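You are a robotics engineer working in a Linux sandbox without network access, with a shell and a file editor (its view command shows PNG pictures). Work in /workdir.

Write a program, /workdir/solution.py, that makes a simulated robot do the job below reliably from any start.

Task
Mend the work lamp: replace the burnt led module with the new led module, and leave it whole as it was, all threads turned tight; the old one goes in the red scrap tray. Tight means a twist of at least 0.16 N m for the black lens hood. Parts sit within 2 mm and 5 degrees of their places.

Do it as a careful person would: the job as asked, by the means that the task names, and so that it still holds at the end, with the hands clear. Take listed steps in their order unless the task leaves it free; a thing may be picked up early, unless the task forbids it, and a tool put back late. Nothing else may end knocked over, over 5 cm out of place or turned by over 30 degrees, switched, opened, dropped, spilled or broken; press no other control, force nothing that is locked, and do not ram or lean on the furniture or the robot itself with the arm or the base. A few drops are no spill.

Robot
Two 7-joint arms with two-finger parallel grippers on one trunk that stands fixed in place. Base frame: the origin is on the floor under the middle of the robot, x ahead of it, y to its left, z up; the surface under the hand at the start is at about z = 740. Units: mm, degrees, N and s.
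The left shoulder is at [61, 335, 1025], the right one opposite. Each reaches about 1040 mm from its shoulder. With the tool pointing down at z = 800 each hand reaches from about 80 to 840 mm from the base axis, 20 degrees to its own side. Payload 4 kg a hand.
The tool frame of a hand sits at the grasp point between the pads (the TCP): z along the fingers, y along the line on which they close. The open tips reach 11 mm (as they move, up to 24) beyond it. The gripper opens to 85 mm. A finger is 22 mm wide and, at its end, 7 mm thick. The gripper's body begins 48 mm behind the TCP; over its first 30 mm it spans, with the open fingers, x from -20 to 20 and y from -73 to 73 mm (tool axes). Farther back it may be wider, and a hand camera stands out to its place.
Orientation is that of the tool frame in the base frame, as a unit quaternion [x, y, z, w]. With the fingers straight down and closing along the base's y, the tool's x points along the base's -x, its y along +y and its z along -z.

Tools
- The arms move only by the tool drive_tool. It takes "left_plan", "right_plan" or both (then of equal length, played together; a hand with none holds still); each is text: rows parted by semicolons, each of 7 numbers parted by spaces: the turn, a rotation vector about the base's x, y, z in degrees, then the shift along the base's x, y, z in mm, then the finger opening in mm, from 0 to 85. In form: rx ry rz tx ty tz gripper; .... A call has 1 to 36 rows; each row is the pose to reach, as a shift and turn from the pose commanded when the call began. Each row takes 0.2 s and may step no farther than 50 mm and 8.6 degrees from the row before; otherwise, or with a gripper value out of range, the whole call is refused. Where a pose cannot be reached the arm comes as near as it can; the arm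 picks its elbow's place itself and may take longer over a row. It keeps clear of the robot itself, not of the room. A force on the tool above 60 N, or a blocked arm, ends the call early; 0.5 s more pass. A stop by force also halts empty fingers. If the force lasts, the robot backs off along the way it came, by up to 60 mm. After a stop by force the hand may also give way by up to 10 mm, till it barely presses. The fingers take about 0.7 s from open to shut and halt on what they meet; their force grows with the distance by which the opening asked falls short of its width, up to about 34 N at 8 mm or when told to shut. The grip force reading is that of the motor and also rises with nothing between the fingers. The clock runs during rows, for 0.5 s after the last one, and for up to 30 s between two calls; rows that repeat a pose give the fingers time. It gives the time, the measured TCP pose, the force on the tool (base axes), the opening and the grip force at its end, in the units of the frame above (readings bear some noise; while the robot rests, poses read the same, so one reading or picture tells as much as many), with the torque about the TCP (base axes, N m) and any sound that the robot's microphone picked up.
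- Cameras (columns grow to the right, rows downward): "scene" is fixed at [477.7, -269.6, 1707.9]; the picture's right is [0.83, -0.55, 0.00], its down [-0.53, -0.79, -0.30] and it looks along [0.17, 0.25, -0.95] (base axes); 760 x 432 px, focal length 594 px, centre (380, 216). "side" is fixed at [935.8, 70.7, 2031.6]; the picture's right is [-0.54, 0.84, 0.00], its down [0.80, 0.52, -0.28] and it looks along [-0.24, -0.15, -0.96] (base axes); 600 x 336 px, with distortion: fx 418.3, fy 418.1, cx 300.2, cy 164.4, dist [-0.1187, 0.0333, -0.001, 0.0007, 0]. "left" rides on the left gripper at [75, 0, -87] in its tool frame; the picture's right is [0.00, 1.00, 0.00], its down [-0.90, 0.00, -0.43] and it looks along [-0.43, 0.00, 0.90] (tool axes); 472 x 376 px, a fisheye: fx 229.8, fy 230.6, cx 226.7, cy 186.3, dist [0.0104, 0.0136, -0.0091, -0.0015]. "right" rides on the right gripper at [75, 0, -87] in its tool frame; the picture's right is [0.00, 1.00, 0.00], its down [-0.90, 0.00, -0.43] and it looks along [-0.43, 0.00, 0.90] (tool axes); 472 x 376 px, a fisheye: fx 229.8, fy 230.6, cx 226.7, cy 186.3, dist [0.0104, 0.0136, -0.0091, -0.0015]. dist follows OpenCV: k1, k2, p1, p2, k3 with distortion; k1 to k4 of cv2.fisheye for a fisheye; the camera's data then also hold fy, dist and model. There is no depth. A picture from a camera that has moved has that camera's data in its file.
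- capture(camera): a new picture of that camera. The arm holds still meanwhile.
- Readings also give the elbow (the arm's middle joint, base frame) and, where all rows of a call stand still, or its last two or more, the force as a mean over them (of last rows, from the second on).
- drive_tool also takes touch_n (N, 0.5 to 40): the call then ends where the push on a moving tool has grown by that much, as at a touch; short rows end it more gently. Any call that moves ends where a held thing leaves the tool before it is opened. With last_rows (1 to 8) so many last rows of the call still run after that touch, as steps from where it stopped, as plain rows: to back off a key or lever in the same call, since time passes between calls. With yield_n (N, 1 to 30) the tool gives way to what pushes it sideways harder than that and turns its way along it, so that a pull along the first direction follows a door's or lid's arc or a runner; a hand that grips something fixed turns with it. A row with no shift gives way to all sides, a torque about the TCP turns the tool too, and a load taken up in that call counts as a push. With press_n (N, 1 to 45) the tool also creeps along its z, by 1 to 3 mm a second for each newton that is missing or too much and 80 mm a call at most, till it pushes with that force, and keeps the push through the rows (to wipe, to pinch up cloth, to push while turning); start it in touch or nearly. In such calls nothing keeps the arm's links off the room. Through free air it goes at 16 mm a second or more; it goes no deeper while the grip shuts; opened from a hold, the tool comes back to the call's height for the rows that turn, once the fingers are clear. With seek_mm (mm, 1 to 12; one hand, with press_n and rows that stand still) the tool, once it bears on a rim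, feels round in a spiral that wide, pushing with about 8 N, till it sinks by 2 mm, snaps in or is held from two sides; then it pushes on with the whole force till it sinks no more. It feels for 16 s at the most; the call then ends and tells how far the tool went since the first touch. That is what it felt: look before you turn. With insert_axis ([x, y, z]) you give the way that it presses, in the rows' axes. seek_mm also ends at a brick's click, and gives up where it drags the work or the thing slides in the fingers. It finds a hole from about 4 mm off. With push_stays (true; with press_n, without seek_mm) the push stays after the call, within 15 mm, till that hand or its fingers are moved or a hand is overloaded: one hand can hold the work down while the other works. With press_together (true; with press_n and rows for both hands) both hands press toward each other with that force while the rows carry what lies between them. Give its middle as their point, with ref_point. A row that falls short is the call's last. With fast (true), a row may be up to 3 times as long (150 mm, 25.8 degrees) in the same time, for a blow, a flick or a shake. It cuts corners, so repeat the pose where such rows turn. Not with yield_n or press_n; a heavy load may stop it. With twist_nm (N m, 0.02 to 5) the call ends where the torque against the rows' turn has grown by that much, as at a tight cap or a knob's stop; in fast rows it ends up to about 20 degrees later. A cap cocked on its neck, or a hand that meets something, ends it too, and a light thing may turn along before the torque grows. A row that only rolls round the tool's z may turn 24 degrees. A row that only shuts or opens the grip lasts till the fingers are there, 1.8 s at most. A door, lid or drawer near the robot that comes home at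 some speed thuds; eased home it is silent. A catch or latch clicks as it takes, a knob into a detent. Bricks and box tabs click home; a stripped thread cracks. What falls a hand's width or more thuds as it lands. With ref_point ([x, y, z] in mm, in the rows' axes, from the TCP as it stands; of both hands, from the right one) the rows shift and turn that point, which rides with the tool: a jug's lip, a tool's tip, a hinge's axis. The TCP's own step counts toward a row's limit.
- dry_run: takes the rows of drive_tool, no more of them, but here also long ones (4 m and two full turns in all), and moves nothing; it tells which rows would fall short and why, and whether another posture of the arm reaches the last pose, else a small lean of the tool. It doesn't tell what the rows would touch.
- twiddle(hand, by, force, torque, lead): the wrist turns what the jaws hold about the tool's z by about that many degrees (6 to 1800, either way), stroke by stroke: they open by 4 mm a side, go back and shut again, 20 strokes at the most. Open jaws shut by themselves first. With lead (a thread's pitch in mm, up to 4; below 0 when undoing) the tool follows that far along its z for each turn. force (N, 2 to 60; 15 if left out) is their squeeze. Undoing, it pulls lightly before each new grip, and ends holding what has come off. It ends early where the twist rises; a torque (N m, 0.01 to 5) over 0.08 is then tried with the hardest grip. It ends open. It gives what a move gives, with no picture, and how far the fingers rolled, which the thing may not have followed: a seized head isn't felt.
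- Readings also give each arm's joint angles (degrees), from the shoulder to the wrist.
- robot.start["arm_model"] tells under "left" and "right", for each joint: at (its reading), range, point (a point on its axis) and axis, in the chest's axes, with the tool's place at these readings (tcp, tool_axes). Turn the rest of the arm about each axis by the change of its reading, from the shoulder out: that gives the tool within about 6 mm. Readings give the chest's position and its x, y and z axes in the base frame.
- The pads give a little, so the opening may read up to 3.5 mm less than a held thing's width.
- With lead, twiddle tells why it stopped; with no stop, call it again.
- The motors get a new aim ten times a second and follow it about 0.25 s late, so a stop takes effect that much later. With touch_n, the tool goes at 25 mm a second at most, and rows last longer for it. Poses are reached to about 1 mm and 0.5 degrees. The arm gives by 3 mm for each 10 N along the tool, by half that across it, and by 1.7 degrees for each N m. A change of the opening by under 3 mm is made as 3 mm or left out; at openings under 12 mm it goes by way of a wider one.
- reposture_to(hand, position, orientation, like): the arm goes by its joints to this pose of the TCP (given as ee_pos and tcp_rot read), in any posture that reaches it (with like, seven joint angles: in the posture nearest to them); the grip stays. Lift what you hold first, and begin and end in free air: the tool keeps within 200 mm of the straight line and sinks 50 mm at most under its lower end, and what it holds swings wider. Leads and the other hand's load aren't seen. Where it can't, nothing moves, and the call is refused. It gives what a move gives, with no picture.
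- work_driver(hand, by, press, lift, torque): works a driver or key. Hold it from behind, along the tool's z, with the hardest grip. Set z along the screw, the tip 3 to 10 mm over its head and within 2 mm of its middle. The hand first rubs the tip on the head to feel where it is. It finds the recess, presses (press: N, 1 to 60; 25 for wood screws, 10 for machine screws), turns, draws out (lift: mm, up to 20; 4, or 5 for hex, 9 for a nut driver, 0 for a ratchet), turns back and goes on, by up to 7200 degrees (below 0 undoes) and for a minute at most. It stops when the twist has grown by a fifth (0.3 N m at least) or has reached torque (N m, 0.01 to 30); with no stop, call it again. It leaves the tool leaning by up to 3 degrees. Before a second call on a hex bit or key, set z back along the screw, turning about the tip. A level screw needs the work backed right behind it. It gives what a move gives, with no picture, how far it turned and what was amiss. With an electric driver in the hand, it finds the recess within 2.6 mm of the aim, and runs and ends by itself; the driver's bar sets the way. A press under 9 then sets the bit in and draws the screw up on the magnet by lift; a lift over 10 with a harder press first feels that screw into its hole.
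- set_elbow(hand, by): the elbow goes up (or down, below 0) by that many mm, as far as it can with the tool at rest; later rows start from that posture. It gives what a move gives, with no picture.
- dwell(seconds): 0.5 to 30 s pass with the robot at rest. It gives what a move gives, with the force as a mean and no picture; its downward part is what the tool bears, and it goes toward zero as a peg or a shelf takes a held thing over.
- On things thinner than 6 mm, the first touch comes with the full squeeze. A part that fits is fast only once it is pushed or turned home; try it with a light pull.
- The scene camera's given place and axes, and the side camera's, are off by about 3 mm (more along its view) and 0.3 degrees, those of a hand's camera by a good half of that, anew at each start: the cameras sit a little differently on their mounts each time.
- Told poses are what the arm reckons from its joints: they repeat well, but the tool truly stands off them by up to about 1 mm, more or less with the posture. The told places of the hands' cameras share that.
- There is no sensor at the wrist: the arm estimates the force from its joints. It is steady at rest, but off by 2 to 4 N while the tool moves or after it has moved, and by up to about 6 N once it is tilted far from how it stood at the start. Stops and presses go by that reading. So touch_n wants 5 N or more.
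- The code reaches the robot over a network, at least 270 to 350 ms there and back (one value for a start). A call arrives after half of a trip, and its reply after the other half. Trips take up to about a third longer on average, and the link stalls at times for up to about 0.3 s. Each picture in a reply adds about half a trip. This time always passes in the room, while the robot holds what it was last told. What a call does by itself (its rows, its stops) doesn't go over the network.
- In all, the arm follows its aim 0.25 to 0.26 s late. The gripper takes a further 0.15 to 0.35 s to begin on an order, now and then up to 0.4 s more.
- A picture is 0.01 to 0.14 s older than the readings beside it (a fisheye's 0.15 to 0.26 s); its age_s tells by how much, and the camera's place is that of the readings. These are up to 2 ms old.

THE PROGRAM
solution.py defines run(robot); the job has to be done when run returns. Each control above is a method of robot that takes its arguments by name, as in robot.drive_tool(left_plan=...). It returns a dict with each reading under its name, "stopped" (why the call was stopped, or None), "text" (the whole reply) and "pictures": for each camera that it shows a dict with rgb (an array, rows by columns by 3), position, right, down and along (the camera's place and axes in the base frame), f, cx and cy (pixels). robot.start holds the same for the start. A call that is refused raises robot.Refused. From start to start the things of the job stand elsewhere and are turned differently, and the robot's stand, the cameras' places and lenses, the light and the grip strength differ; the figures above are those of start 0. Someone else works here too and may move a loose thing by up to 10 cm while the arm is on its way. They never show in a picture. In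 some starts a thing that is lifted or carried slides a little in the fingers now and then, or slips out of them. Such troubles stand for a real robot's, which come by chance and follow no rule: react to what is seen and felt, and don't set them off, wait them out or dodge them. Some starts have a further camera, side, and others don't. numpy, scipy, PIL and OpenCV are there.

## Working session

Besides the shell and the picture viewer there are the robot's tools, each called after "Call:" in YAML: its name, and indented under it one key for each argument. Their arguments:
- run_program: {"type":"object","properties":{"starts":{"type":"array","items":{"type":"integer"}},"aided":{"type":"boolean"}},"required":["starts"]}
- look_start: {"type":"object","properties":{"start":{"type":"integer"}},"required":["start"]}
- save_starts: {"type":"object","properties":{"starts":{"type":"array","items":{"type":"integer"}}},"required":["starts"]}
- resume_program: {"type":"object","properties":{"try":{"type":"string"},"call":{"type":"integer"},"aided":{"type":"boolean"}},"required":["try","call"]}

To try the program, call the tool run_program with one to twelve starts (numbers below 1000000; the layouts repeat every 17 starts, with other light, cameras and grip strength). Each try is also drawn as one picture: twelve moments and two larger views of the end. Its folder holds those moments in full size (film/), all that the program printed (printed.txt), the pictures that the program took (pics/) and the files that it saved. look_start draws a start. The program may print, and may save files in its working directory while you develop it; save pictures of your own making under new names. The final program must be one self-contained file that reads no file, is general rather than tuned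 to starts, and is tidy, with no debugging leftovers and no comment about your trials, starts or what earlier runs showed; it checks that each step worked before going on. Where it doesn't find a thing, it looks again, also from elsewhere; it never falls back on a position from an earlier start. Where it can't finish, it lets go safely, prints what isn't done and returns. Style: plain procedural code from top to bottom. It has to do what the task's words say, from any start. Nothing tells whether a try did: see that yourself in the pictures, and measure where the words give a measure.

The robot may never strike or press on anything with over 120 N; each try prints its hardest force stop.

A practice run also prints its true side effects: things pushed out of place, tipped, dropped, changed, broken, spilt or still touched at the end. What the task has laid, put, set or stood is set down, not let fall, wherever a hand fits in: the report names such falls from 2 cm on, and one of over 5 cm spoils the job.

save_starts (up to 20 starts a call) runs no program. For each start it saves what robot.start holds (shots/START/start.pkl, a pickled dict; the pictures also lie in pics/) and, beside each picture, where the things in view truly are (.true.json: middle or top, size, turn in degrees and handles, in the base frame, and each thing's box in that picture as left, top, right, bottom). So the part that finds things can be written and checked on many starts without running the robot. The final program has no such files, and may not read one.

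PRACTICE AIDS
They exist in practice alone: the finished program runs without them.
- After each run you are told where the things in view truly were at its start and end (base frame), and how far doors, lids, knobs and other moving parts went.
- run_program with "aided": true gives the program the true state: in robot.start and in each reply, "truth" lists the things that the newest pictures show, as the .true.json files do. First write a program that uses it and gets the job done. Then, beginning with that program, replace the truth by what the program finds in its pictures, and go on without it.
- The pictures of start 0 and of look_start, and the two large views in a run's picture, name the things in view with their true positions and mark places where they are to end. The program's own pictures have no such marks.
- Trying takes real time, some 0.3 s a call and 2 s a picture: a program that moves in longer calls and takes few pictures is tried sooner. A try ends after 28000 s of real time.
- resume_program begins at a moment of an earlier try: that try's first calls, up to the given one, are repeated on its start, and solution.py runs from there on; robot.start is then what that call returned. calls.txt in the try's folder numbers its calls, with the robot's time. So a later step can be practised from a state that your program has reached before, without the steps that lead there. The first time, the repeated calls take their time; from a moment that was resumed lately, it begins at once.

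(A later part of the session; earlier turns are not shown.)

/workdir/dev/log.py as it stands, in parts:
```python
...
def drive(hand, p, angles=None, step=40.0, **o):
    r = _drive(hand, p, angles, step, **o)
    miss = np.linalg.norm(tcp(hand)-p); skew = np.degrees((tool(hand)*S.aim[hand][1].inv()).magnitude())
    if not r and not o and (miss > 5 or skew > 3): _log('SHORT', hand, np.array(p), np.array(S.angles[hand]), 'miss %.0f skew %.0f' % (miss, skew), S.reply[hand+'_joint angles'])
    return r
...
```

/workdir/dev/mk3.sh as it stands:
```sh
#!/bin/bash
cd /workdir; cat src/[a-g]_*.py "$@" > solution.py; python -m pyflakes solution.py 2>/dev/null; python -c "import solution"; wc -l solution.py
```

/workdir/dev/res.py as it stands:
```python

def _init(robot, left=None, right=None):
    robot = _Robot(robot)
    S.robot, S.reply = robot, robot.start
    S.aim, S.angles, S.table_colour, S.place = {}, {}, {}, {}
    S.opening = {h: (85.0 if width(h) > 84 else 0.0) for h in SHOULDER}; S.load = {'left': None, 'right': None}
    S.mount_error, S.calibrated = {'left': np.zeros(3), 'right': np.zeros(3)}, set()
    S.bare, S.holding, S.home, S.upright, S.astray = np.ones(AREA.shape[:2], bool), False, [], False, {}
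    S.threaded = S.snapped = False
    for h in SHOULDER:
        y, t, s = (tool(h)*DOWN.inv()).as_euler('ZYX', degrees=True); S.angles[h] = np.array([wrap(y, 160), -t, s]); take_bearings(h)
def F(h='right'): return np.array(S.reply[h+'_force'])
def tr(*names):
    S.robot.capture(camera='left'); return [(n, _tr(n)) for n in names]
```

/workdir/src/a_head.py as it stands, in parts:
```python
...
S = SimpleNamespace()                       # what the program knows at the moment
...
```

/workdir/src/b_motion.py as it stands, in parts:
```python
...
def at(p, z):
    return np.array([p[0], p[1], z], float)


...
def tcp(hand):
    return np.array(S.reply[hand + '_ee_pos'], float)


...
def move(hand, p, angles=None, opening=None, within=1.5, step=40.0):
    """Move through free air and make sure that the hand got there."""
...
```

Call:
resume_program:
  try: "034_start5"
  call: 217
  aided: true

```text
start 5: the program ran to its end; ended at 660 s after 100 calls; force stops 0; side effects: hl module is still touched; picture: runs/035_start5/film.png
truly, at the start (base frame, mm): yellow lamp body middle [652.0, 99.0, 765.0], turned -118.0 degrees; reflector middle [636.0, 69.0, 797.0], turned -118.0 degrees; lens middle [636.0, 69.0, 818.0], turned -118.0 degrees; new led module middle [555.0, -129.0, 750.0], turned 168.0 degrees; black lens hood middle [636.0, 69.0, 801.0], turned -118.0 degrees; burnt led module middle [636.0, 69.0, 788.0], turned -118.0 degrees; scrap tray top [596.0, 261.0, 744.0], turned -93.0 degrees; red scrap tray middle [596.0, 261.0, 754.0], turned -93.0 degrees
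truly, at the end (base frame, mm): yellow lamp body middle [632.0, 64.0, 765.0], turned -109.0 degrees; reflector middle [473.0, 148.0, 755.0], turned -110.0 degrees; lens middle [473.0, 148.0, 776.0], turned -110.0 degrees; new led module middle [623.0, 36.0, 794.0], turned -107.0 degrees; black lens hood middle [484.0, 28.0, 758.0], turned -48.0 degrees; burnt led module middle [609.0, 259.0, 754.0], turned 116.0 degrees; scrap tray top [596.0, 261.0, 744.0], turned -93.0 degrees; red scrap tray middle [596.0, 261.0, 754.0], turned -93.0 degrees; work lamp leaflet middle [856.0, -189.0, 873.0], turned -93.0 degrees
[622.2  34.8 841. ] [('new module', ([621.0, 33.0, 815.0], -112.0, 2)), ('lamp', ([632.0, 65.0, 765.0], -110.0, 0))]
-1.8 -0.1  0.7  0.8 | 0.0  0.1  0.7 | 0.2  1.4  0.1 |-0.6  1.5  0.0 | 0.5  0.4  0.8 | 0.4  0.7  0.7 | 0.4  0.5  0.8
-1.2  0.7  0.1  0.6 | 0.2  0.7  0.0 |-0.4  1.0 -0.4 | 0.1  1.0 -0.5 |-0.8  1.3 -0.5 |-0.7  1.3 -1.0 | 0.6  0.5 -0.3
-0.6 -0.4  0.4 -0.3 | 1.1  0.3 -0.8 | 0.2  0.6 -1.0 |-0.2  0.8 -0.6 |-0.7  1.2 -0.5 |-0.6  1.3 -0.2 | 0.3  0.8 -0.3
-0.0 -0.1  0.8 -0.3 | 1.3 -0.1 -0.7 | 1.0  0.6 -0.5 | 0.0  0.6 -0.5 | 0.3  0.6 -0.4 | 0.4  0.3 -0.5 | 0.3  0.8 -0.7
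 0.6 -0.0  0.5 -0.6 |-0.1  0.1 -0.7 | 0.0  0.3 -0.7 | 0.4  0.8 -0.6 | 0.0  0.8 -0.8 | 0.2  0.9 -0.9 |-0.1  1.1 -0.9
 1.2 -0.5  0.1 -1.0 |-0.3  0.6 -1.1 | 0.0  0.7 -0.9 | 0.2  0.7 -1.0 | 0.1  0.5 -1.0 |-0.0  0.2 -1.3 | 0.4  0.3 -1.2
 1.8 -0.2  0.5 -1.3 | 0.2  0.4 -1.3 | 0.1  0.6 -1.4 | 0.3  0.3 -1.3 | 0.3  0.5 -1.3 |-0.0  0.8 -1.4 | 0.1  0.9 -1.6
[-2.3  0.5  6.3] False [('new module', ([623.0, 36.0, 794.0], -107.0, 1)), ('lamp', ([632.0, 64.0, 765.0], -109.0, 0))]
```

```bash
cd /workdir && cat > dev/r1.py <<'E'
def run(robot):
    _init(robot); S.angles['right'][:] = (245.6, 0, 0); rng = np.random.default_rng(0)
    for c, yaw in (((621.6, 34.5, 0), 245.6), ((520, -160, 0), 100)):
        move('right', at(c, 870), (yaw,))
        for n, dz, gain in ((0, 2, 0), (4, 2, 1.0), (4, 2, 0.6), (6, 1, 0.7)):
            E = []
            for k in range(8):
                q = np.array(c) + rng.normal(0, 1, 3)*(1, 1, 0)
                move('right', at(q, 850 + 4 + n*dz)); aim = q.copy()
                for i in range(n):
                    aim += gain*(q - at(tcp('right'), 0)) * (i > 0)
                    drive('right', at(aim, 850 + (n-1-i)*dz))
                aim += gain*(q - at(tcp('right'), 0))
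                drive('right', at(aim, 847), step=2); E.append((tcp('right') - q)[:2])
            E = np.array(E); print(n, dz, gain, 'mean', E.mean(0).round(2).tolist(), 'sd', E.std(0).round(2).tolist(), 'rms %.2f' % np.sqrt((E**2).sum(1).mean()))
E
dev/mk3.sh dev/log.py dev/res.py dev/r1.py
```

```text
1313 solution.py
```

Call:
resume_program:
  try: "034_start5"
  call: 217

```text
start 5: the program ran to its end; ended at 897 s after 355 calls; force stops 0; side effects: hl module is still touched; picture: runs/036_start5/film.png
truly, at the start (base frame, mm): yellow lamp body middle [652.0, 99.0, 765.0], turned -118.0 degrees; reflector middle [636.0, 69.0, 797.0], turned -118.0 degrees; lens middle [636.0, 69.0, 818.0], turned -118.0 degrees; new led module middle [555.0, -129.0, 750.0], turned 168.0 degrees; black lens hood middle [636.0, 69.0, 801.0], turned -118.0 degrees; burnt led module middle [636.0, 69.0, 788.0], turned -118.0 degrees; scrap tray top [596.0, 261.0, 744.0], turned -93.0 degrees; red scrap tray middle [596.0, 261.0, 754.0], turned -93.0 degrees
truly, at the end (base frame, mm): yellow lamp body middle [632.0, 65.0, 765.0], turned -110.0 degrees; reflector middle [473.0, 148.0, 755.0], turned -110.0 degrees; lens middle [473.0, 148.0, 776.0], turned -110.0 degrees; new led module middle [519.0, -160.0, 820.0], turned 104.0 degrees; black lens hood middle [484.0, 28.0, 758.0], turned -48.0 degrees; burnt led module middle [609.0, 259.0, 754.0], turned 116.0 degrees; scrap tray top [596.0, 261.0, 744.0], turned -93.0 degrees; work lamp leaflet middle [856.0, -189.0, 873.0], turned -93.0 degrees; red scrap tray middle [596.0, 261.0, 754.0], turned -93.0 degrees
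0 2 0 mean [-0.02, 0.37] sd [0.32, 0.42] rms 0.64
4 2 1.0 mean [-0.17, 0.33] sd [0.24, 0.27] rms 0.51
4 2 0.6 mean [-0.03, -0.11] sd [0.51, 0.21] rms 0.57
6 1 0.7 mean [-0.07, 0.14] sd [0.27, 0.25] rms 0.40
0 2 0 mean [-0.52, 0.1] sd [0.21, 0.3] rms 0.65
4 2 1.0 mean [0.0, -0.03] sd [0.47, 0.19] rms 0.51
4 2 0.6 mean [0.01, 0.09] sd [0.34, 0.21] rms 0.41
6 1 0.7 mean [-0.16, -0.09] sd [0.12, 0.37] rms 0.43
```

```bash
cd /workdir && ls . src dev | head -150 && wc -l src/*.py && cat src/a_head.py src/b_motion.py
```

```text
.:
dev
log.txt
pics
runs
shots
solution.py
src
start0

dev:
br.sh
c1.py
cam.py
data.py
e1.py
e10.py
e11.py
e12.py
e13.py
e14.py
e2.py
e3.py
e4.py
e5.py
e6.py
e7.py
e8.py
e9.py
g1.py
g2.py
g3.py
k2.py
k3.py
k4.py
kin.py
lay.py
lg.sh
lib.py
log.py
m.png
m2.png
mk.sh
mk2.sh
mk3.sh
mont.py
off.py
ov.py
ov0.png
ov1.png
ov2.png
p1.py
p2.py
p3.py
p4.py
p5.py
p6.py
p7.py
p8.py
q1.py
r1.py
res.py
src_ctx2
src_ctx3
z.py
z1.png
z2.png

src:
a_head.py
b_motion.py
c_see.py
d_find.py
e_plan.py
f_look.py
g_job.py
   42 src/a_head.py
  236 src/b_motion.py
   51 src/c_see.py
  230 src/d_find.py
  104 src/e_plan.py
  128 src/f_look.py
  418 src/g_job.py
 1209 total
"""Mend the work lamp: open it, swap its LED module, scrap the old one and close it tight.

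The right hand works from above; the left one holds the lamp, pulls the old module and turns
the new one upright.  Everything is found with the two hand cameras.  Units: mm, degrees, N.
"""
import itertools
from types import SimpleNamespace

import cv2
import numpy as np
from scipy import ndimage
from scipy.spatial.transform import Rotation

TABLE = 740.0
LID = TABLE + 42                            # top of the lamp's case and floor of its socket
TRAY_RIM = TABLE + 28
SOCKET, SWITCH = 34.0, -38.0                # from the lamp's middle, along it
BODY, PIN = 17.0, 5.0                       # a module's length, and how far its pins are off its axis
SIZE = {'lamp': (134, 58, 91), 'tray': (120, 90, 28), 'hood': (58, 58, 37), 'reflector': (44, 44, 49),
        'new module': (25, 20, 20), 'old module': (25, 20, 20)}
GRIP_HEIGHT = {'hood': 27, 'reflector': 36, 'new module': 26, 'old module': 30}     # of the TCP over a part's foot

SHOULDER = {'left': np.array([61.0, 335.0, 1025.0]), 'right': np.array([61.0, -335.0, 1025.0])}
OTHER = {'left': 'right', 'right': 'left'}
REST = {'left': (430, 400, 1010), 'right': (430, -400, 1010)}
LOOKOUTS = {'left': [(580, 130, 1010), REST['left']], 'right': [(580, -140, 1010), REST['right']]}
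CAMERA = np.array([75.0, 0.0, -87.0])       # in the tool frame, like the next two
WRIST = np.array([0.0, 0.0, -310.0])
HULL = np.array([(x * i, y * j, z) for x, y, z in ((20, 73, -48), (50, 50, -140), (70, 70, -310))
                 for i in (-1, 0, 1) for j in (-1, 0, 1)] + [(95, -25, -70), (95, 25, -70)], float)
FINGERTIP, PAD = 23.8, 16.5                 # from the TCP to the fingers' ends, and to where they pinch
REACH = 722.0                               # shoulder to wrist
TRAVEL = 875.0                              # height at which a hand clears everything on the table
DOWN = Rotation.from_quat([0, 1, 0, 0])
UP = np.array([0.0, 0.0, 1.0])

S = SimpleNamespace()                       # what the program knows at the moment


class Trouble(Exception):
    """A step could not be done."""


# ---------------------------------------------------------------- geometry

def unit(yaw):
    return np.array([np.cos(np.radians(yaw)), np.sin(np.radians(yaw)), 0.0])


def bearing(v):
    return float(np.degrees(np.arctan2(v[1], v[0])))


def wrap(angle, middle=0.0, period=360.0):
    return (angle - middle + period / 2) % period - period / 2 + middle


def at(p, z):
    return np.array([p[0], p[1], z], float)


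def apart(p, q):
    return np.linalg.norm(np.asarray(p)[..., :2] - np.asarray(q)[..., :2], axis=-1)


def placed(pose, points):
    """Points of a thing that stands at pose (x, y, yaw), in the base frame; also for many poses."""
    points = np.asarray(points, float)
    pose = np.asarray(pose, float)
    x, y, yaw = np.moveaxis(pose, -1, 0).reshape((3,) + pose.shape[:-1] + (1,) * (points.ndim - 1))
    u, v, z = np.moveaxis(points, -1, 0)
    c, s = np.cos(np.radians(yaw)), np.sin(np.radians(yaw))
    return np.stack([x + c * u - s * v, y + s * u + c * v, z + 0 * x], -1)


def grid(centre, half, step, z):
    x, y = np.meshgrid(*[c + np.arange(-half, half + step / 2, step) for c in centre[:2]], indexing='ij')
    return np.stack([x, y, np.full_like(x, z)], -1)


def socket(lamp, z=LID):
    return placed(lamp, (SOCKET, 0, z))


def attitude(yaw, tilt=0.0, side=0.0):
    """At yaw 0 the camera faces the robot; tilt leans the hand toward its camera, side across."""
    return Rotation.from_euler('ZYX', [yaw, -tilt, side], degrees=True) * DOWN


def midway(hand, p):
    """The yaw at which the wrist of a hand at p is in the middle of its travel."""
    return bearing(at(p, 0) - SHOULDER[hand]) + 180


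def stretch(hand, p, angles):
    return np.linalg.norm(p + attitude(*angles).apply(WRIST) - SHOULDER[hand], axis=-1)


def leaning(hand, p, yaw):
    """Angles of a downward hand over p that leans toward its shoulder as far as reach demands."""
    across = np.radians(yaw - midway(hand, p))
    for lean in range(0, 27, 2):
        angles = (yaw, -lean * np.cos(across), lean * np.sin(across))
        if stretch(hand, at(p, TRAVEL), angles) < REACH:
            break
    return angles


def within_reach(hand, p):
    """The nearest point to p at which an upright hand can turn freely."""
    longest = np.sqrt((REACH - 20) ** 2 - (p[2] - WRIST[2] - SHOULDER[hand][2]) ** 2)
    return p + max(0, apart(p, SHOULDER[hand]) - longest) * unit(midway(hand, p))


# ---------------------------------------------------------------- moving

def tcp(hand):
    return np.array(S.reply[hand + '_ee_pos'], float)


def tool(hand):
    return Rotation.from_quat(S.reply[hand + '_tcp_rot'])


def width(hand):
    return S.reply[hand + '_gripper_width']


def holds(hand):
    return width(hand) > S.opening[hand] + 2.5


def call(control, **arguments):
    S.reply = getattr(S.robot, control)(**arguments)
    S.snapped = S.snapped or 'snap' in S.reply['text']
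    return S.reply


def take_bearings(hand):
    """Go on from the pose in which the hand really is."""
    S.aim[hand] = tcp(hand), tool(hand)
    if tool(hand).apply(UP)[2] < -0.9:
        roll = S.reply[hand + '_joint angles'][6] * (1 if hand == 'right' else -1)
        yaw, tilt, side = (tool(hand) * DOWN.inv()).as_euler('ZYX', degrees=True)
        S.angles[hand] = np.array([wrap(yaw, midway(hand, tcp(hand)) + roll), -tilt, side])


def check_load(hand):
    name = S.load[hand]
    if name and not holds(hand):
        S.load[hand] = None
        S.astray[name] = at(tcp(hand), 0)
        raise Trouble('the %s slipped out of the %s hand' % (name, hand))


def drive(hand, p, angles=None, step=40.0, **options):
    """Move in a straight line; returns why the hand stopped short, or None."""
    p0, a0 = S.aim[hand][0], S.angles[hand]
    a1 = a0 if angles is None else np.append(angles, [0.0, 0.0])[:3]
    lag = (S.aim[hand][1] * attitude(*a0).inv()).as_rotvec(degrees=True)
    count = int(max(np.linalg.norm(p - p0) / step, (np.abs(a1 - a0).sum() + np.linalg.norm(lag)) / 7.5)) + 1
    for first in range(0, count, 20):
        origin, turned = S.aim[hand]
        rows = []
        for share in np.arange(first + 1, min(first + 20, count) + 1) / count:
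            S.angles[hand] = a0 + (a1 - a0) * share
            S.aim[hand] = (p0 + (p - p0) * share,
                           Rotation.from_rotvec(lag * (1 - share), degrees=True) * attitude(*S.angles[hand]))
            turn = (S.aim[hand][1] * turned.inv()).as_rotvec(degrees=True)
            rows.append(' '.join('%.3f' % v for v in (*turn, *(S.aim[hand][0] - origin), S.opening[hand])))
        stopped = call('drive_tool', **{hand + '_plan': ';'.join(rows)}, **options)['stopped']
        if stopped:
            take_bearings(hand)
        check_load(hand)
        if stopped:
            return stopped
    return None


def move(hand, p, angles=None, opening=None, within=1.5, step=40.0):
    """Move through free air and make sure that the hand got there."""
    p = np.array(p, float)
    angles = np.append(S.angles[hand] if angles is None else angles, [0.0, 0.0])[:3]
    if opening is not None:
        S.opening[hand] = opening
    for _ in range(5):
        stopped = drive(hand, p, angles, step)
        if stopped and 'left the tool' not in stopped:
            raise Trouble('the %s hand was stopped on its way: %s' % (hand, stopped))
        miss = np.linalg.norm(tcp(hand) - p)
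        skew = np.degrees((tool(hand) * attitude(*angles).inv()).magnitude())
        if miss < within and skew < max(0.3, 0.5 * within):
            return
        take_bearings(hand)
    if miss > 3 + within or skew > 3:
        raise Trouble('the %s hand does not reach %s' % (hand, np.round(p)))


def stand(hand, rows=1, **options):
    """Rows that stand still, to grip or to press."""
    return call('drive_tool', **{hand + '_plan': ';'.join(['0 0 0 0 0 0 %.1f' % S.opening[hand]] * rows)}, **options)


def press(hand, force, rows=2, **options):
    text = stand(hand, rows, press_n=force, **options)['text']
    take_bearings(hand)
    check_load(hand)
    return text


def grip(hand, opening):
    S.opening[hand], S.load[hand] = opening, None
    stand(hand)


def grasp(hand, name):
    """Close on a thing; the thin reflector gets a lighter grip."""
    opened = S.opening[hand]
    grip(hand, 38 if name == 'reflector' else 0)
    if not holds(hand) or abs(width(hand) - SIZE[name][1]) > 7:
        grip(hand, opened)
        raise Trouble('the %s hand did not get hold of the %s' % (hand, name))


def carry(hand, name):
    """From now on that hand answers for the thing."""
    S.load[hand] = name
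    S.place.pop(name, None)


def rise(hand, z=TRAVEL):
    if tcp(hand)[2] < z - 4:
        move(hand, at(S.aim[hand][0], z), within=4)


def travel(hand, p, angles=None, opening=None, within=1.5):
    """Up, across and down to p; the hand makes large turns upright."""
    rise(hand)
    top = at(p, max(p[2], TRAVEL))
    if angles is not None and abs(angles[0] - S.angles[hand][0]) > 40:
        for q, (yaw, *lean) in ((S.aim[hand][0], S.angles[hand]), (top, angles)):
            if np.linalg.norm(lean) > 1.5:
                move(hand, within_reach(hand, q), (yaw,), opening, within=4)
    if p[2] < TRAVEL - 2:
        move(hand, top, angles, opening, within=4)
    move(hand, p, angles, opening, within)


def withdraw():
    """Draw the level left hand back from under the right one."""
    yaw, tilt, _ = S.angles['left']
    if tilt > 45:
        move('left', S.aim['left'][0] - 130 * unit(yaw) + 20 * UP, within=4)
        move('left', within_reach('left', S.aim['left'][0] - 40 * unit(yaw) + 20 * UP), (yaw,), within=4)


def rest(hand):
    if hand == 'left':
        withdraw()
        if S.holding:
            grip('left', 85)
            S.holding = False
    if np.linalg.norm(tcp(hand) - REST[hand]) > 20:
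        travel(hand, REST[hand], (90,), within=4)


def touch(hand, p, force=7.0):
    """Go slowly toward p; True if the hand met something on the way."""
    return drive(hand, np.array(p, float), step=4.0, touch_n=force) is not None


def reach_down(hand, p):
    """Lower the open hand round a thing."""
    if touch(hand, p, 8) and tcp(hand)[2] > p[2] + 2.5:
        raise Trouble('the %s hand met something on its way down' % hand)
    if np.linalg.norm(tcp(hand) - p) > 1:
        move(hand, p, within=1)
```

```bash
cd /workdir && cat src/c_see.py src/d_find.py
```

```text
# ---------------------------------------------------------------- pictures

def look(hand):
    """A new picture of that hand's camera, with colours reckoned against the table's."""
    return develop(hand, S.robot.capture(camera=hand)['pictures'][hand])


def develop(hand, picture):
    view = SimpleNamespace(hand=hand, picture=picture, tool=tool(hand))
    view.axes = np.array([picture['right'], picture['down'], picture['along']], float)
    view.position = np.array(picture['position'], float) + view.tool.apply(S.mount_error[hand])
    rgb = cv2.GaussianBlur(np.asarray(picture['rgb'], np.float32), (0, 0), 0.7) + 6
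    hue = np.stack([np.log(rgb[..., 0] / rgb[..., 1]), np.log(rgb[..., 1] / rgb[..., 2])], -1)
    bright = rgb.mean(-1) > 80
    if hand not in S.table_colour:
        ahead = to_pixels(view, grid(tcp(hand) + [60, 0, 0], 130, 10, TABLE)).round().astype(int)
        column, row = ahead[(ahead >= 0).all(-1) & (ahead < rgb.shape[1::-1]).all(-1)].T
        S.table_colour[hand] = np.median(rgb[row, column][bright[row, column]], 0)
    table = S.table_colour[hand]
    for tolerance in (0.05, 0.025):
        alike = bright & (np.abs(hue - np.log(table[:2] / table[1:])).max(-1) < tolerance)
        if alike.sum() > 3000:
            table = np.median(rgb[alike], 0)
    r, g, b = np.moveaxis(rgb / table, -1, 0)
    view.rgb = np.dstack([r, g, b])
    view.light = (r + g + b) / 3
    view.warmth = np.log(g / b)
    view.brass = np.log(r / b)
    view.yellow = np.clip((g - b) / 0.6, 0, 1)
    view.red = np.clip((r - 1.5 * g) / 0.25, 0, 1)
    view.black = np.clip(-view.warmth / 0.1, 0, 1) * np.clip((0.95 - view.light) / 0.2, 0, 1)
    view.silver = np.clip((b - (r + g) / 2) / 0.1, 0, 1) * (view.light > 0.4)
    view.blue = np.clip((-view.warmth - 0.25) / 0.2, 0, 1)
    view.table = np.float32((np.abs(np.log(r / g)) < 0.06) & (np.abs(view.warmth) < 0.045) & (view.light > 0.45))
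    return view


def to_pixels(view, points):
    picture = view.picture
    x, y, z = np.moveaxis((points - view.position) @ view.axes.T, -1, 0)
    radius = np.hypot(x, y) + 1e-9
    angle = np.minimum(np.arctan2(radius, z), 1.4)
    scale = angle * np.polyval([*picture['dist'][3::-1], 1], angle ** 2) / radius
    return np.stack([picture['cx'] + picture['f'] * x * scale, picture['cy'] + picture['fy'] * y * scale], -1)


def sample(view, field, points):
    """What a field of the picture reads at points of the base frame."""
    pixels = to_pixels(view, np.asarray(points, float))
    return ndimage.map_coordinates(field, [pixels[..., 1], pixels[..., 0]], order=1)

def patches(view, field, z, smallest, largest):
    """The points of each patch, of an area in that range, that a field shows at height z."""
    ground = grid(view.position, min(500, 2.2 * (view.position[2] - z)), 2, z)
    count, labels, stats, _ = cv2.connectedComponentsWithStats(np.uint8(sample(view, field, ground) > 0.45))
    return [ground[labels == k] for k in range(1, count) if smallest < 4 * stats[k, cv2.CC_STAT_AREA] < largest]


def circle(radius, z=0.0, count=36):
    return np.array([radius * unit(a) + z * UP for a in np.arange(count) * 360 / count])


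def box_rim(length, breadth, shift=0.0, spacing=3.0):
    """An outline as its points and their outward normals."""
    along = [u for u in np.arange(0, 0.43 * length, spacing) for u in {u, -u}]
    across = [v for v in np.arange(0, 0.37 * breadth, spacing) for v in {v, -v}]
    rim = [(u + shift, k * breadth / 2, 0, 0, k, 0) for u in along for k in (-1, 1)]
    rim += [(k * length / 2 + shift, v, 0, k, 0, 0) for v in across for k in (-1, 1)]
    return np.hsplit(np.array(rim, float), 2)


def silhouette(view, pose, rim, low, high):
    """Set an upright thing's rim to the heights at which the camera sees its outline."""
    points, normals = rim
    facing = ((view.position - placed(pose, points)) * placed((0, 0, pose[2]), normals)).sum(-1) > 0
    return points + np.where(facing, low, high)[:, None] * UP, normals


def contrast(view, field, poses, outline, widths=(0.6, 1.2, 2.4)):
    """By how much a field is stronger inside an outline than outside, for each pose."""
    points, normals = outline
    offsets = np.array(widths)[:, None, None] * normals
    step = sample(view, field, placed(poses, points - offsets)) - sample(view, field, placed(poses, points + offsets))
    return step.mean((-1, -2))


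def climb(score, pose, step):
    """The pose of the best score nearby, and that score."""
    pose, step = np.array(pose, float), np.array(step, float)
    moves = np.array(list(itertools.product(*[(0, -1, 1) if s else (0,) for s in step])))
    for _ in range(60):
        scores = score(pose + moves * step)
        best = int(np.argmax(scores))
        pose += moves[best] * step
        step *= 0.5 if best == 0 else 1.0
        if step.max() < 0.03:
            break
    return pose, float(scores[best])


def surrounded(view, field, p, radius):
    return float(sample(view, field, circle(radius, TABLE + 5) + at(p, 0)).mean())


def best_of(found):
    found = [f for f in found if f is not None]
    return max(found, key=lambda f: f[1])[0] if found else None


# ---------------------------------------------------------------- finding things

def fit_lamp(view, pose):
    """Fit the yellow case and the frame of its switch, leaving out what the hood may hide."""
    for step in (3.0, 0.5):
        rim = box_rim(134, 58)
        points, normals = silhouette(view, pose, rim, np.where(rim[1][:, 0], LID - 5, TABLE + 2), LID - 0.8)
        seen = placed(pose, points)
        rays = (view.position - seen) / (view.position[2] - seen[:, 2:])
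        passing = np.array([seen + rays * (z - seen[:, 2:]) for z in (LID, LID + 18, LID + 37)])
        clear = np.linalg.norm((passing - socket(pose))[..., :2], axis=-1).min(0) > 33
        case = points[clear], normals[clear]
        switch = silhouette(view, pose, box_rim(20, 14, SWITCH, 1.5), LID, LID + 2)
        widths = step * np.array([0.6, 1.2, 2.0]) + 0.3
        pose, score = climb(lambda poses: 0.7 * contrast(view, view.yellow, poses, case, widths)
                            - 0.3 * contrast(view, view.yellow, poses, switch, np.minimum(widths, 2)),
                            pose, (step, step, step))
    sides = contrast(view, view.yellow, pose, case, (3.0,))
    frame = -contrast(view, view.yellow, pose, switch, (2.5,))
    paper = sample(view, view.silver, placed(pose, case[0] + 7 * case[1])).mean()
    return (pose, score) if sides > 0.35 and frame > 0.3 and paper < 0.35 else None


def find_lamp(view):
    found = []
    for patch in patches(view, view.yellow, LID, 1800, 20000):
        around = grid(patch.mean(0), 60, 2, LID)
        blanks = np.uint8(sample(view, view.yellow, around) < 0.35)
        count, labels, stats, _ = cv2.connectedComponentsWithStats(blanks)
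        for k in range(1, count):
            if 30 < stats[k, cv2.CC_STAT_AREA] < 130:
                switch = around[labels == k].mean(0)
                poses = np.array([(*(switch - SWITCH * unit(yaw))[:2], yaw) for yaw in range(-180, 180, 4)])
                rim = box_rim(134, 58)
                scores = contrast(view, view.yellow, poses, (rim[0] + LID * UP, rim[1]), (3, 6))
                found.append(fit_lamp(view, poses[np.argmax(scores)]))
    return best_of(found)


def fit_socket(view, lamp):
    """Set the lamp's pose exactly by the dark ring of its hood or of its bare collar."""
    rings = [climb(lambda poses: -contrast(view, view.rgb[..., 0], poses, (circle(*ring), circle(1.0)), (0.6, 1.2)),
                   socket(lamp, 0), (1, 1, 0)) for ring in ((29, LID + 33), (25.4, LID + 8))]
    middle, clearness = max(rings, key=lambda ring: ring[1])
    shift = middle - socket(lamp, 0)
    return lamp + shift if np.linalg.norm(shift) < 6 and clearness > 0.15 else None


def uppermost(view, lamp):
    """Which part lies uppermost in the socket, or None if it is empty."""
    def ring(field, radius, z):
        return sample(view, field, socket(lamp, z) + circle(radius)).mean()

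    if ring(np.float32(view.rgb[..., 0] < 0.65) * view.black, 25, LID + 37) > 0.6:
        return 'hood'
    if ring(view.blue, 17, LID) < 0.3:
        return 'reflector'
    if ring(view.blue, 9, LID) > 0.8 and ring(view.blue, 17, LID) > 0.9:
        return None
    return 'new module' if ring(view.light, 7, LID + BODY) > 0.7 else 'old module'


def find_tray(view):
    found = []
    for patch in patches(view, view.red, TRAY_RIM, 5000, 22000):
        (x, y), (a, b), yaw = cv2.minAreaRect(np.float32(patch[:, :2]))
        for pose in ((x, y, yaw), (x, y, yaw + 90)):
            outline = silhouette(view, pose, box_rim(120, 90), TABLE + 8, TRAY_RIM)
            pose, score = climb(lambda poses: contrast(view, view.red, poses, outline, (2, 4, 8)), pose, (4, 4, 4))
            if score > 0.4 and surrounded(view, view.table, pose, 95) > 0.4:
                found.append((pose, score))
    return best_of(found)


def find_round(view, field, z, radius, profile):
    """Middle of a round thing's top; the profile weighs what the field reads at some radii."""
    spots = grid(view.position, min(400, 1.6 * (view.position[2] - z)), 2, z)
    kernel = np.zeros((41, 41))
    for r, weight in profile:
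        np.add.at(kernel, tuple(np.round(circle(r, count=90)[:, :2] / 2 + 20).astype(int).T), weight / 90)
    match = cv2.filter2D(sample(view, field, spots), -1, kernel)
    found = []
    for spot in spots[(match > 0.6) & (match == ndimage.maximum_filter(match, 15)) & read_map(S.bare, spots)]:
        top = circle(radius, z), circle(1.0)
        pose, score = climb(lambda poses: contrast(view, field, poses, top), at(spot, 0), (1, 1, 0))
        on_lamp = sample(view, view.yellow, placed(pose, circle(radius + 20, z))).mean() > 0.06
        if surrounded(view, view.table, pose, radius + 30) > 0.5 and not on_lamp and (
                sample(view, field, placed(pose, circle(radius + 10, z))) > 0.5).mean() < 0.2:
            found.append((pose, score))
    return best_of(found)


def find_hood(view):
    return find_round(view, view.black, TABLE + 37, 27.5, ((16, -0.4), (22, 0.5), (25.5, 0.5), (32, -0.6)))


def find_reflector(view):
    """Its wall mirrors the table, so only its mouth and the lens stand out."""
    return find_round(view, view.silver, TABLE + 32, 22, ((10, 0.5), (19, 0.5), (26, -0.5), (31, -0.5)))


def spot_module(view, others=()):
    """Where a small silver thing lies on the table, apart from the others."""
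    found = []
    for patch in patches(view, view.silver, TABLE + 16, 50, 650):
        middle = patch.mean(0)
        alone = surrounded(view, view.table, middle, 27)
        if alone > 0.7 and np.ptp(patch, axis=0).max() < 36 and all(apart(middle, p) > 18 for p in others):
            found.append((at(middle, 0), alone * min(len(patch), 40)))
    return best_of(found)


def fit_module(view, p):
    """Middle of the lying module's body and the yaw toward its LED, seen from straight above."""
    z = TABLE + 19
    for _ in range(3):
        around = grid(p, 15, 0.5, z)
        weight = sample(view, view.silver, around) ** 2
        if weight.sum() < 250:
            return None
        p = (around * weight[..., None]).sum((0, 1)) / weight.sum()
    around = grid(p, 7, 0.5, z)
    gx, gy = np.gradient(sample(view, view.light, around))
    inner = np.linalg.norm(around - p, axis=-1) < 6.2
    stripes = ((gx + 1j * gy)[inner] ** 2).sum() / (gx ** 2 + gy ** 2)[inner].sum()
    pose = np.array([p[0], p[1], np.degrees(np.angle(stripes)) / 2 + 90])
    ends = np.hsplit(np.array([(k * BODY / 2, v, z, k, 0, 0) for k in (-1, 1) for v in (-5, -4, -3, -2, 2, 3, 4, 5)]), 2)
    poses = np.array([pose + u * unit(pose[2]) for u in np.arange(-3, 3, 0.1)])
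    scores = contrast(view, view.silver + view.light, poses, ends)
    pose = poses[np.argmax(scores)]
    beyond = placed(pose, [[[(k * u, v, z - 5) for u in (12, 13, 14)] for v in np.arange(-8, 8.1, 0.5)] for k in (-1, 1)])
    lines = np.array([sample(view, field, beyond).mean(-1) for field in (view.brass, view.light / 2)])
    behind, ahead = np.linalg.norm(lines[..., 4:-4] - (lines[..., 8:] + lines[..., :-8]) / 2, axis=0).max(-1)
    if abs(stripes) < 0.5 or scores.max() < 0.4 or abs(behind - ahead) < 0.05:
        return None
    return pose + (180 * UP if ahead > behind else 0)


def find_holes(view, lamp):
    """Middle and direction of the socket's two brass rings, or None if they don't show."""
    rings = [circle(1.0, count=12) * radius + (u, 0, LID) for radius in (1.9, 3.4, 0.3) for u in (-PIN, PIN)]
    rings = np.array(rings).reshape(3, -1, 3)

    def score(poses):
        return sample(view, view.rgb[..., 0], placed(poses, rings)).mean(-1) @ (1, -0.7, -0.3)

    poses = grid(socket(lamp), 4, 0.5, lamp[2]).reshape(-1, 3)
    pose, clearness = climb(score, poses[np.argmax(score(poses))], (0.3, 0.3, 0))
    return pose if clearness > 0.05 else None


def fit_pins(shots):
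    """Offset, turn and depth of the pins under the right hand, from views at several of its yaws."""
    strokes = [(u, 0, -depth) for u in (-PIN, PIN) for depth in (-1.5, 1.2, 3.0, 4.8, 7.5)]
    weights = np.array([-1, 1, 1, 1, -1] * 2) / 6 / len(shots)

    def score(guesses):
        total = 0
        for view, pose, z in shots:
            right = view.axes[0]
            points = placed(pose, placed(guesses[..., :3], strokes))
            points += guesses[..., None, 3:4] * right + (z - guesses[..., None, 4:]) * UP
            ridge = sum(k * sample(view, view.brass, points + v * right) for k, v in ((1, 0), (-0.5, -1.7), (-0.5, 1.7)))
            total = total + ridge @ weights
        return total

    guesses = np.array(list(itertools.product(np.arange(-6, 6.1, 1), (0,), range(0, 180, 10),
                                              np.arange(-5, 5.1, 1), np.arange(24, 45, 2))), float)
    fits = [climb(score, guess, (0.4, 0.4, 4, 0.4, 0.8)) for guess in guesses[np.argsort(-score(guesses))[:3]]]
    guess, clearness = max(fits, key=lambda fit: fit[1])
    return guess[:3] if clearness > 0.08 else None
```

```bash
cd /workdir && cat src/e_plan.py src/f_look.py
```

```text
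# ---------------------------------------------------------------- room on the table

AREA = grid((600, 0), 560, 4, TABLE)


def chart(view):
    """Note where the picture shows bare table."""
    near = apart(AREA, view.position) < 1.8 * (view.position[2] - TABLE)
    S.bare |= ndimage.binary_opening(near & (sample(view, view.table, AREA) > 0.6), np.ones((3, 3)))


def covered(name, margin):
    x, y, yaw = S.place[name]
    along, across = (np.abs((AREA - (x, y, 0)) @ unit(yaw + turn)) for turn in (0, 90))
    return (along < SIZE[name][0] / 2 + margin) & (across < SIZE[name][1] / 2 + margin)


def relief(without=None):
    """Heights over the table; what is unknown counts as low at its edge and tall farther in."""
    unknown = ~S.bare
    behind = np.cumsum(S.bare, 0) > 0
    heights = unknown * 30 + behind * 6 * np.maximum(ndimage.distance_transform_edt(unknown) - 3, 0)
    for name in S.place:
        if name != without:
            heights = np.maximum(heights, covered(name, 2) * SIZE[name][2])
    return ndimage.maximum_filter(heights, 5)


def read_map(values, points):
    cells = np.round((np.asarray(points) - AREA[0, 0])[..., :2] / 4).astype(int).clip(0, len(AREA) - 1)
    return values[cells[..., 0], cells[..., 1]]


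def room(heights, points):
    """How far points are from everything that stands on the table, and from its edge."""
    return read_map(4 * ndimage.distance_transform_edt(heights == 0) + 8, points)


def fits(hand, p, angles, heights, opening=85.0, reserve=0.0):
    """Whether the hand can come down to p (one or many) without touching anything."""
    tips = [(x, k * y, FINGERTIP) for x in (-11, 11) for y in (opening / 2, opening / 2 + 12) for k in (-1, 1)]
    points = p[..., None, :] + attitude(*angles).apply(np.vstack([HULL, tips]))
    below = read_map(heights, points)
    free = ((below == 0) | (points[..., 2] > TABLE + below)).all(-1)
    return free & (np.maximum(stretch(hand, p, angles), stretch(hand, p * (1, 1, 0) + TRAVEL * UP, angles)) < REACH - reserve)


def switch_end(lamp):
    """TCP and angles of the left hand that holds the lamp."""
    return placed(lamp, (-48, 0, TABLE + 24)), (wrap(lamp[..., 2].mean() + 180, 90), -60)


def hood_end(lamp):
    """TCP and angles of the right hand that holds the lamp down."""
    return placed(lamp, (47, 0, TABLE + 27)), (wrap(lamp[..., 2].mean() + 180, 90), 32)


def workable(lamps, heights, reserve=0.0):
    """Whether both hands can do their parts at lamps of one yaw."""
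    return ((abs(wrap(lamps[..., 2], -90) + 90) < 30 - reserve / 2)
            & (room(heights, placed(lamps, [(u, 0, 0) for u in range(-75, 76, 25)])).min(-1) > 45 + reserve)
            & fits('left', *switch_end(lamps), heights, reserve=15 + reserve)
            & fits('right', *hood_end(lamps), heights, reserve=15 + reserve)
            & fits('right', socket(lamps, LID + 27), (0,), heights, reserve=15 + reserve))


def work_pose():
    """The nearest pose of the lamp that is well workable."""
    lamp, heights = S.place['lamp'], relief('lamp')
    choices = []
    for yaw in np.unique(np.clip(wrap(lamp[2], -90) + np.arange(-30, 31, 10), -110, -70)):
        lamps = grid(lamp, 240, 12, yaw).reshape(-1, 3)
        choices += list(lamps[workable(lamps, heights, 12)])
    if not choices:
        raise Trouble('there is no room to work on the lamp')
    return min(choices, key=lambda pose: apart(pose, lamp) + abs(wrap(pose[2] - lamp[2])))


def free_spot(name, hands, near):
    """The best place to set a thing down: roomy, in reach, out of the hands' way at the lamp."""
    spots = AREA[::3, ::3].reshape(-1, 3)
    space = room(relief(), spots)
    cost = apart(spots, near) + 8 * np.maximum(0, 85 - space) + 1e4 * (space < SIZE[name][0] / 2 + 25)
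    for first, last, berth in ((-75, 100, 125), (-300, -75, 175 * S.holding)):
        lane = placed(S.place['lamp'], [(u, 0, 0) for u in range(first, last + 1, 25)])
        cost += 8 * np.maximum(0, berth - apart(spots[:, None], lane).min(-1))
    for hand in hands:
        cost += 1e4 * (stretch(hand, spots + (TRAVEL - TABLE) * UP, (0,)) > REACH - 25)
    cost += 1e4 * (spots[:, 0] < 330)
    if cost.min() >= 1e4:
        raise Trouble('there is no room for the ' + name)
    return spots[np.argmin(cost)]


def meeting_place():
    """Where the hands pass the module on: near the lamp, over open table."""
    spots, heights = grid((550, 20), 120, 12, TRAVEL).reshape(-1, 3), relief()
    cost = apart(spots, socket(S.place['lamp'])) + 8 * np.maximum(0, 130 - room(heights, spots))
    for back in (0, 60, 120):
        cost += 1e4 * ~fits('left', spots + (0, back, -5), (270, 90), heights, reserve=20)
    cost += 1e4 * ~fits('right', spots, (0,), heights, reserve=20)
    return spots[np.argmin(cost)] + 55 * UP * (cost.min() >= 1e4)


# ---------------------------------------------------------------- looking

def sight(view, name):
    """The pose at which the picture shows a thing, or None."""
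    if 'module' not in name:
        return {'lamp': find_lamp, 'tray': find_tray, 'hood': find_hood, 'reflector': find_reflector}[name](view)
    others = [S.place[other] for other in S.place if 'module' in other and other != name]
    return spot_module(view, others)


def nearer_hand(p):
    return 'right' if apart(p, SHOULDER['right']) < max(700, apart(p, SHOULDER['left'])) else 'left'


def hover(hand, p, z=TRAVEL, turns=(0, -45, 45, -90, 90, -135, 135)):
    """A picture from straight above p, with the TCP at height z if there is room for that."""
    if not (S.holding and hand == 'right'):
        rest(OTHER[hand])
    heights = relief()
    for height, turn in itertools.product((z, z + 20, TRAVEL, TRAVEL + 60), turns):
        yaw = midway(hand, p) + turn
        angles = leaning(hand, p + CAMERA[0] * unit(yaw), yaw)
        spot = at(p - attitude(*angles).apply(CAMERA), height)
        if fits(hand, spot - 8 * UP, angles, heights, S.opening[hand], reserve=-8):
            travel(hand, spot, angles)
            view = look(hand)
            chart(view)
            return view
    raise Trouble('the %s hand cannot look at %s' % (hand, np.round(p[:2])))


def search(name):
    """Look for a thing all over the table."""
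    for hand in ('left', 'right') if name == 'tray' else ('right', 'left'):
        rest(OTHER[hand])
        for p, yaw in itertools.product(LOOKOUTS[hand], (90, 200)):
            travel(hand, p, (yaw,), within=4)
            pose = sight(look(hand), name)
            if pose is not None:
                S.place[name] = pose
                return
    raise Trouble('the %s is nowhere to be seen' % name)


def examine(hand, name, **where):
    """Find a thing's exact pose from close above it; returns the picture that showed it."""
    z = TABLE + 75 if 'module' in name else TABLE + 110
    for height in (z, TRAVEL + 50, z, z, z):
        view = hover(hand, S.place[name], height, **where)
        pose = sight(view, name)
        if pose is None and height > z:
            search(name)
        elif pose is not None:
            S.place[name] = pose
            if height == z and apart(view.position, pose) < 15:
                pose = fit_module(view, pose) if 'module' in name else pose
                if pose is not None:
                    S.place[name] = pose
                    return view
    raise Trouble('the %s does not show clearly' % name)


def examine_socket(hand, **where):
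    """Find the socket exactly from straight above it; returns the picture."""
    for _ in range(2):
        view = hover(hand, socket(S.place['lamp']), TABLE + 115, **where)
        lamp = fit_socket(view, S.place['lamp'])
        if lamp is not None:
            S.place['lamp'] = lamp
            return view
        examine(hand, 'lamp')
    raise Trouble('the socket does not show clearly')


def expect_in_socket(part):
    view = examine_socket('right')
    seen = uppermost(view, S.place['lamp'])
    if seen != part:
        raise Trouble('the socket shows %s instead of %s' % (seen or 'no part', part or 'none'))
    return view


def calibrate(hand, name):
    """Two looks from opposite sides tell by how much a camera is off on its mount."""
    for _ in range(3):
        if hand in S.calibrated:
            return
        looks = []
        for turns in ((-90, -45, -135, -160), (90, 135, 45, 160)):
            view = examine_socket(hand, turns=turns) if name == 'lamp' else examine(hand, name, turns=turns)
            looks.append((view.tool.as_matrix(), S.place[name]))
        (first, p), (second, q) = looks
        if apart(p, q) < 9:
            S.mount_error[hand][:2] += np.linalg.solve((first - second)[:2, :2], (q - p)[:2])
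            S.calibrated.add(hand)


def confirm(hand, name, tolerance=7.0):
    """A last look before the hand goes down, in case the thing was moved meanwhile."""
    pose = sight(look(hand), name)
    if pose is None or apart(pose, S.place[name]) > tolerance:
        if pose is not None:
            S.place[name] = pose
        raise Trouble('the %s is no longer where it was' % name)


def survey():
    """Map the table and find the lamp, the tray and the new module."""
    views = []
    for hand in ('right', 'left'):
        rest(hand)
        views.append(look(hand))
    for hand in ('left', 'right'):
        rest(OTHER[hand])
        travel(hand, LOOKOUTS[hand][0], (90,), within=4)
        views.append(look(hand))
    for view in views:
        chart(view)
    for name in ('lamp', 'tray', 'new module'):
        found = [(pose, -apart(pose, view.position)) for view in views for pose in [sight(view, name)] if pose is not None]
        if found:
            S.place[name] = best_of(found)
        else:
            search(name)
        S.bare |= covered(name, 20)
```

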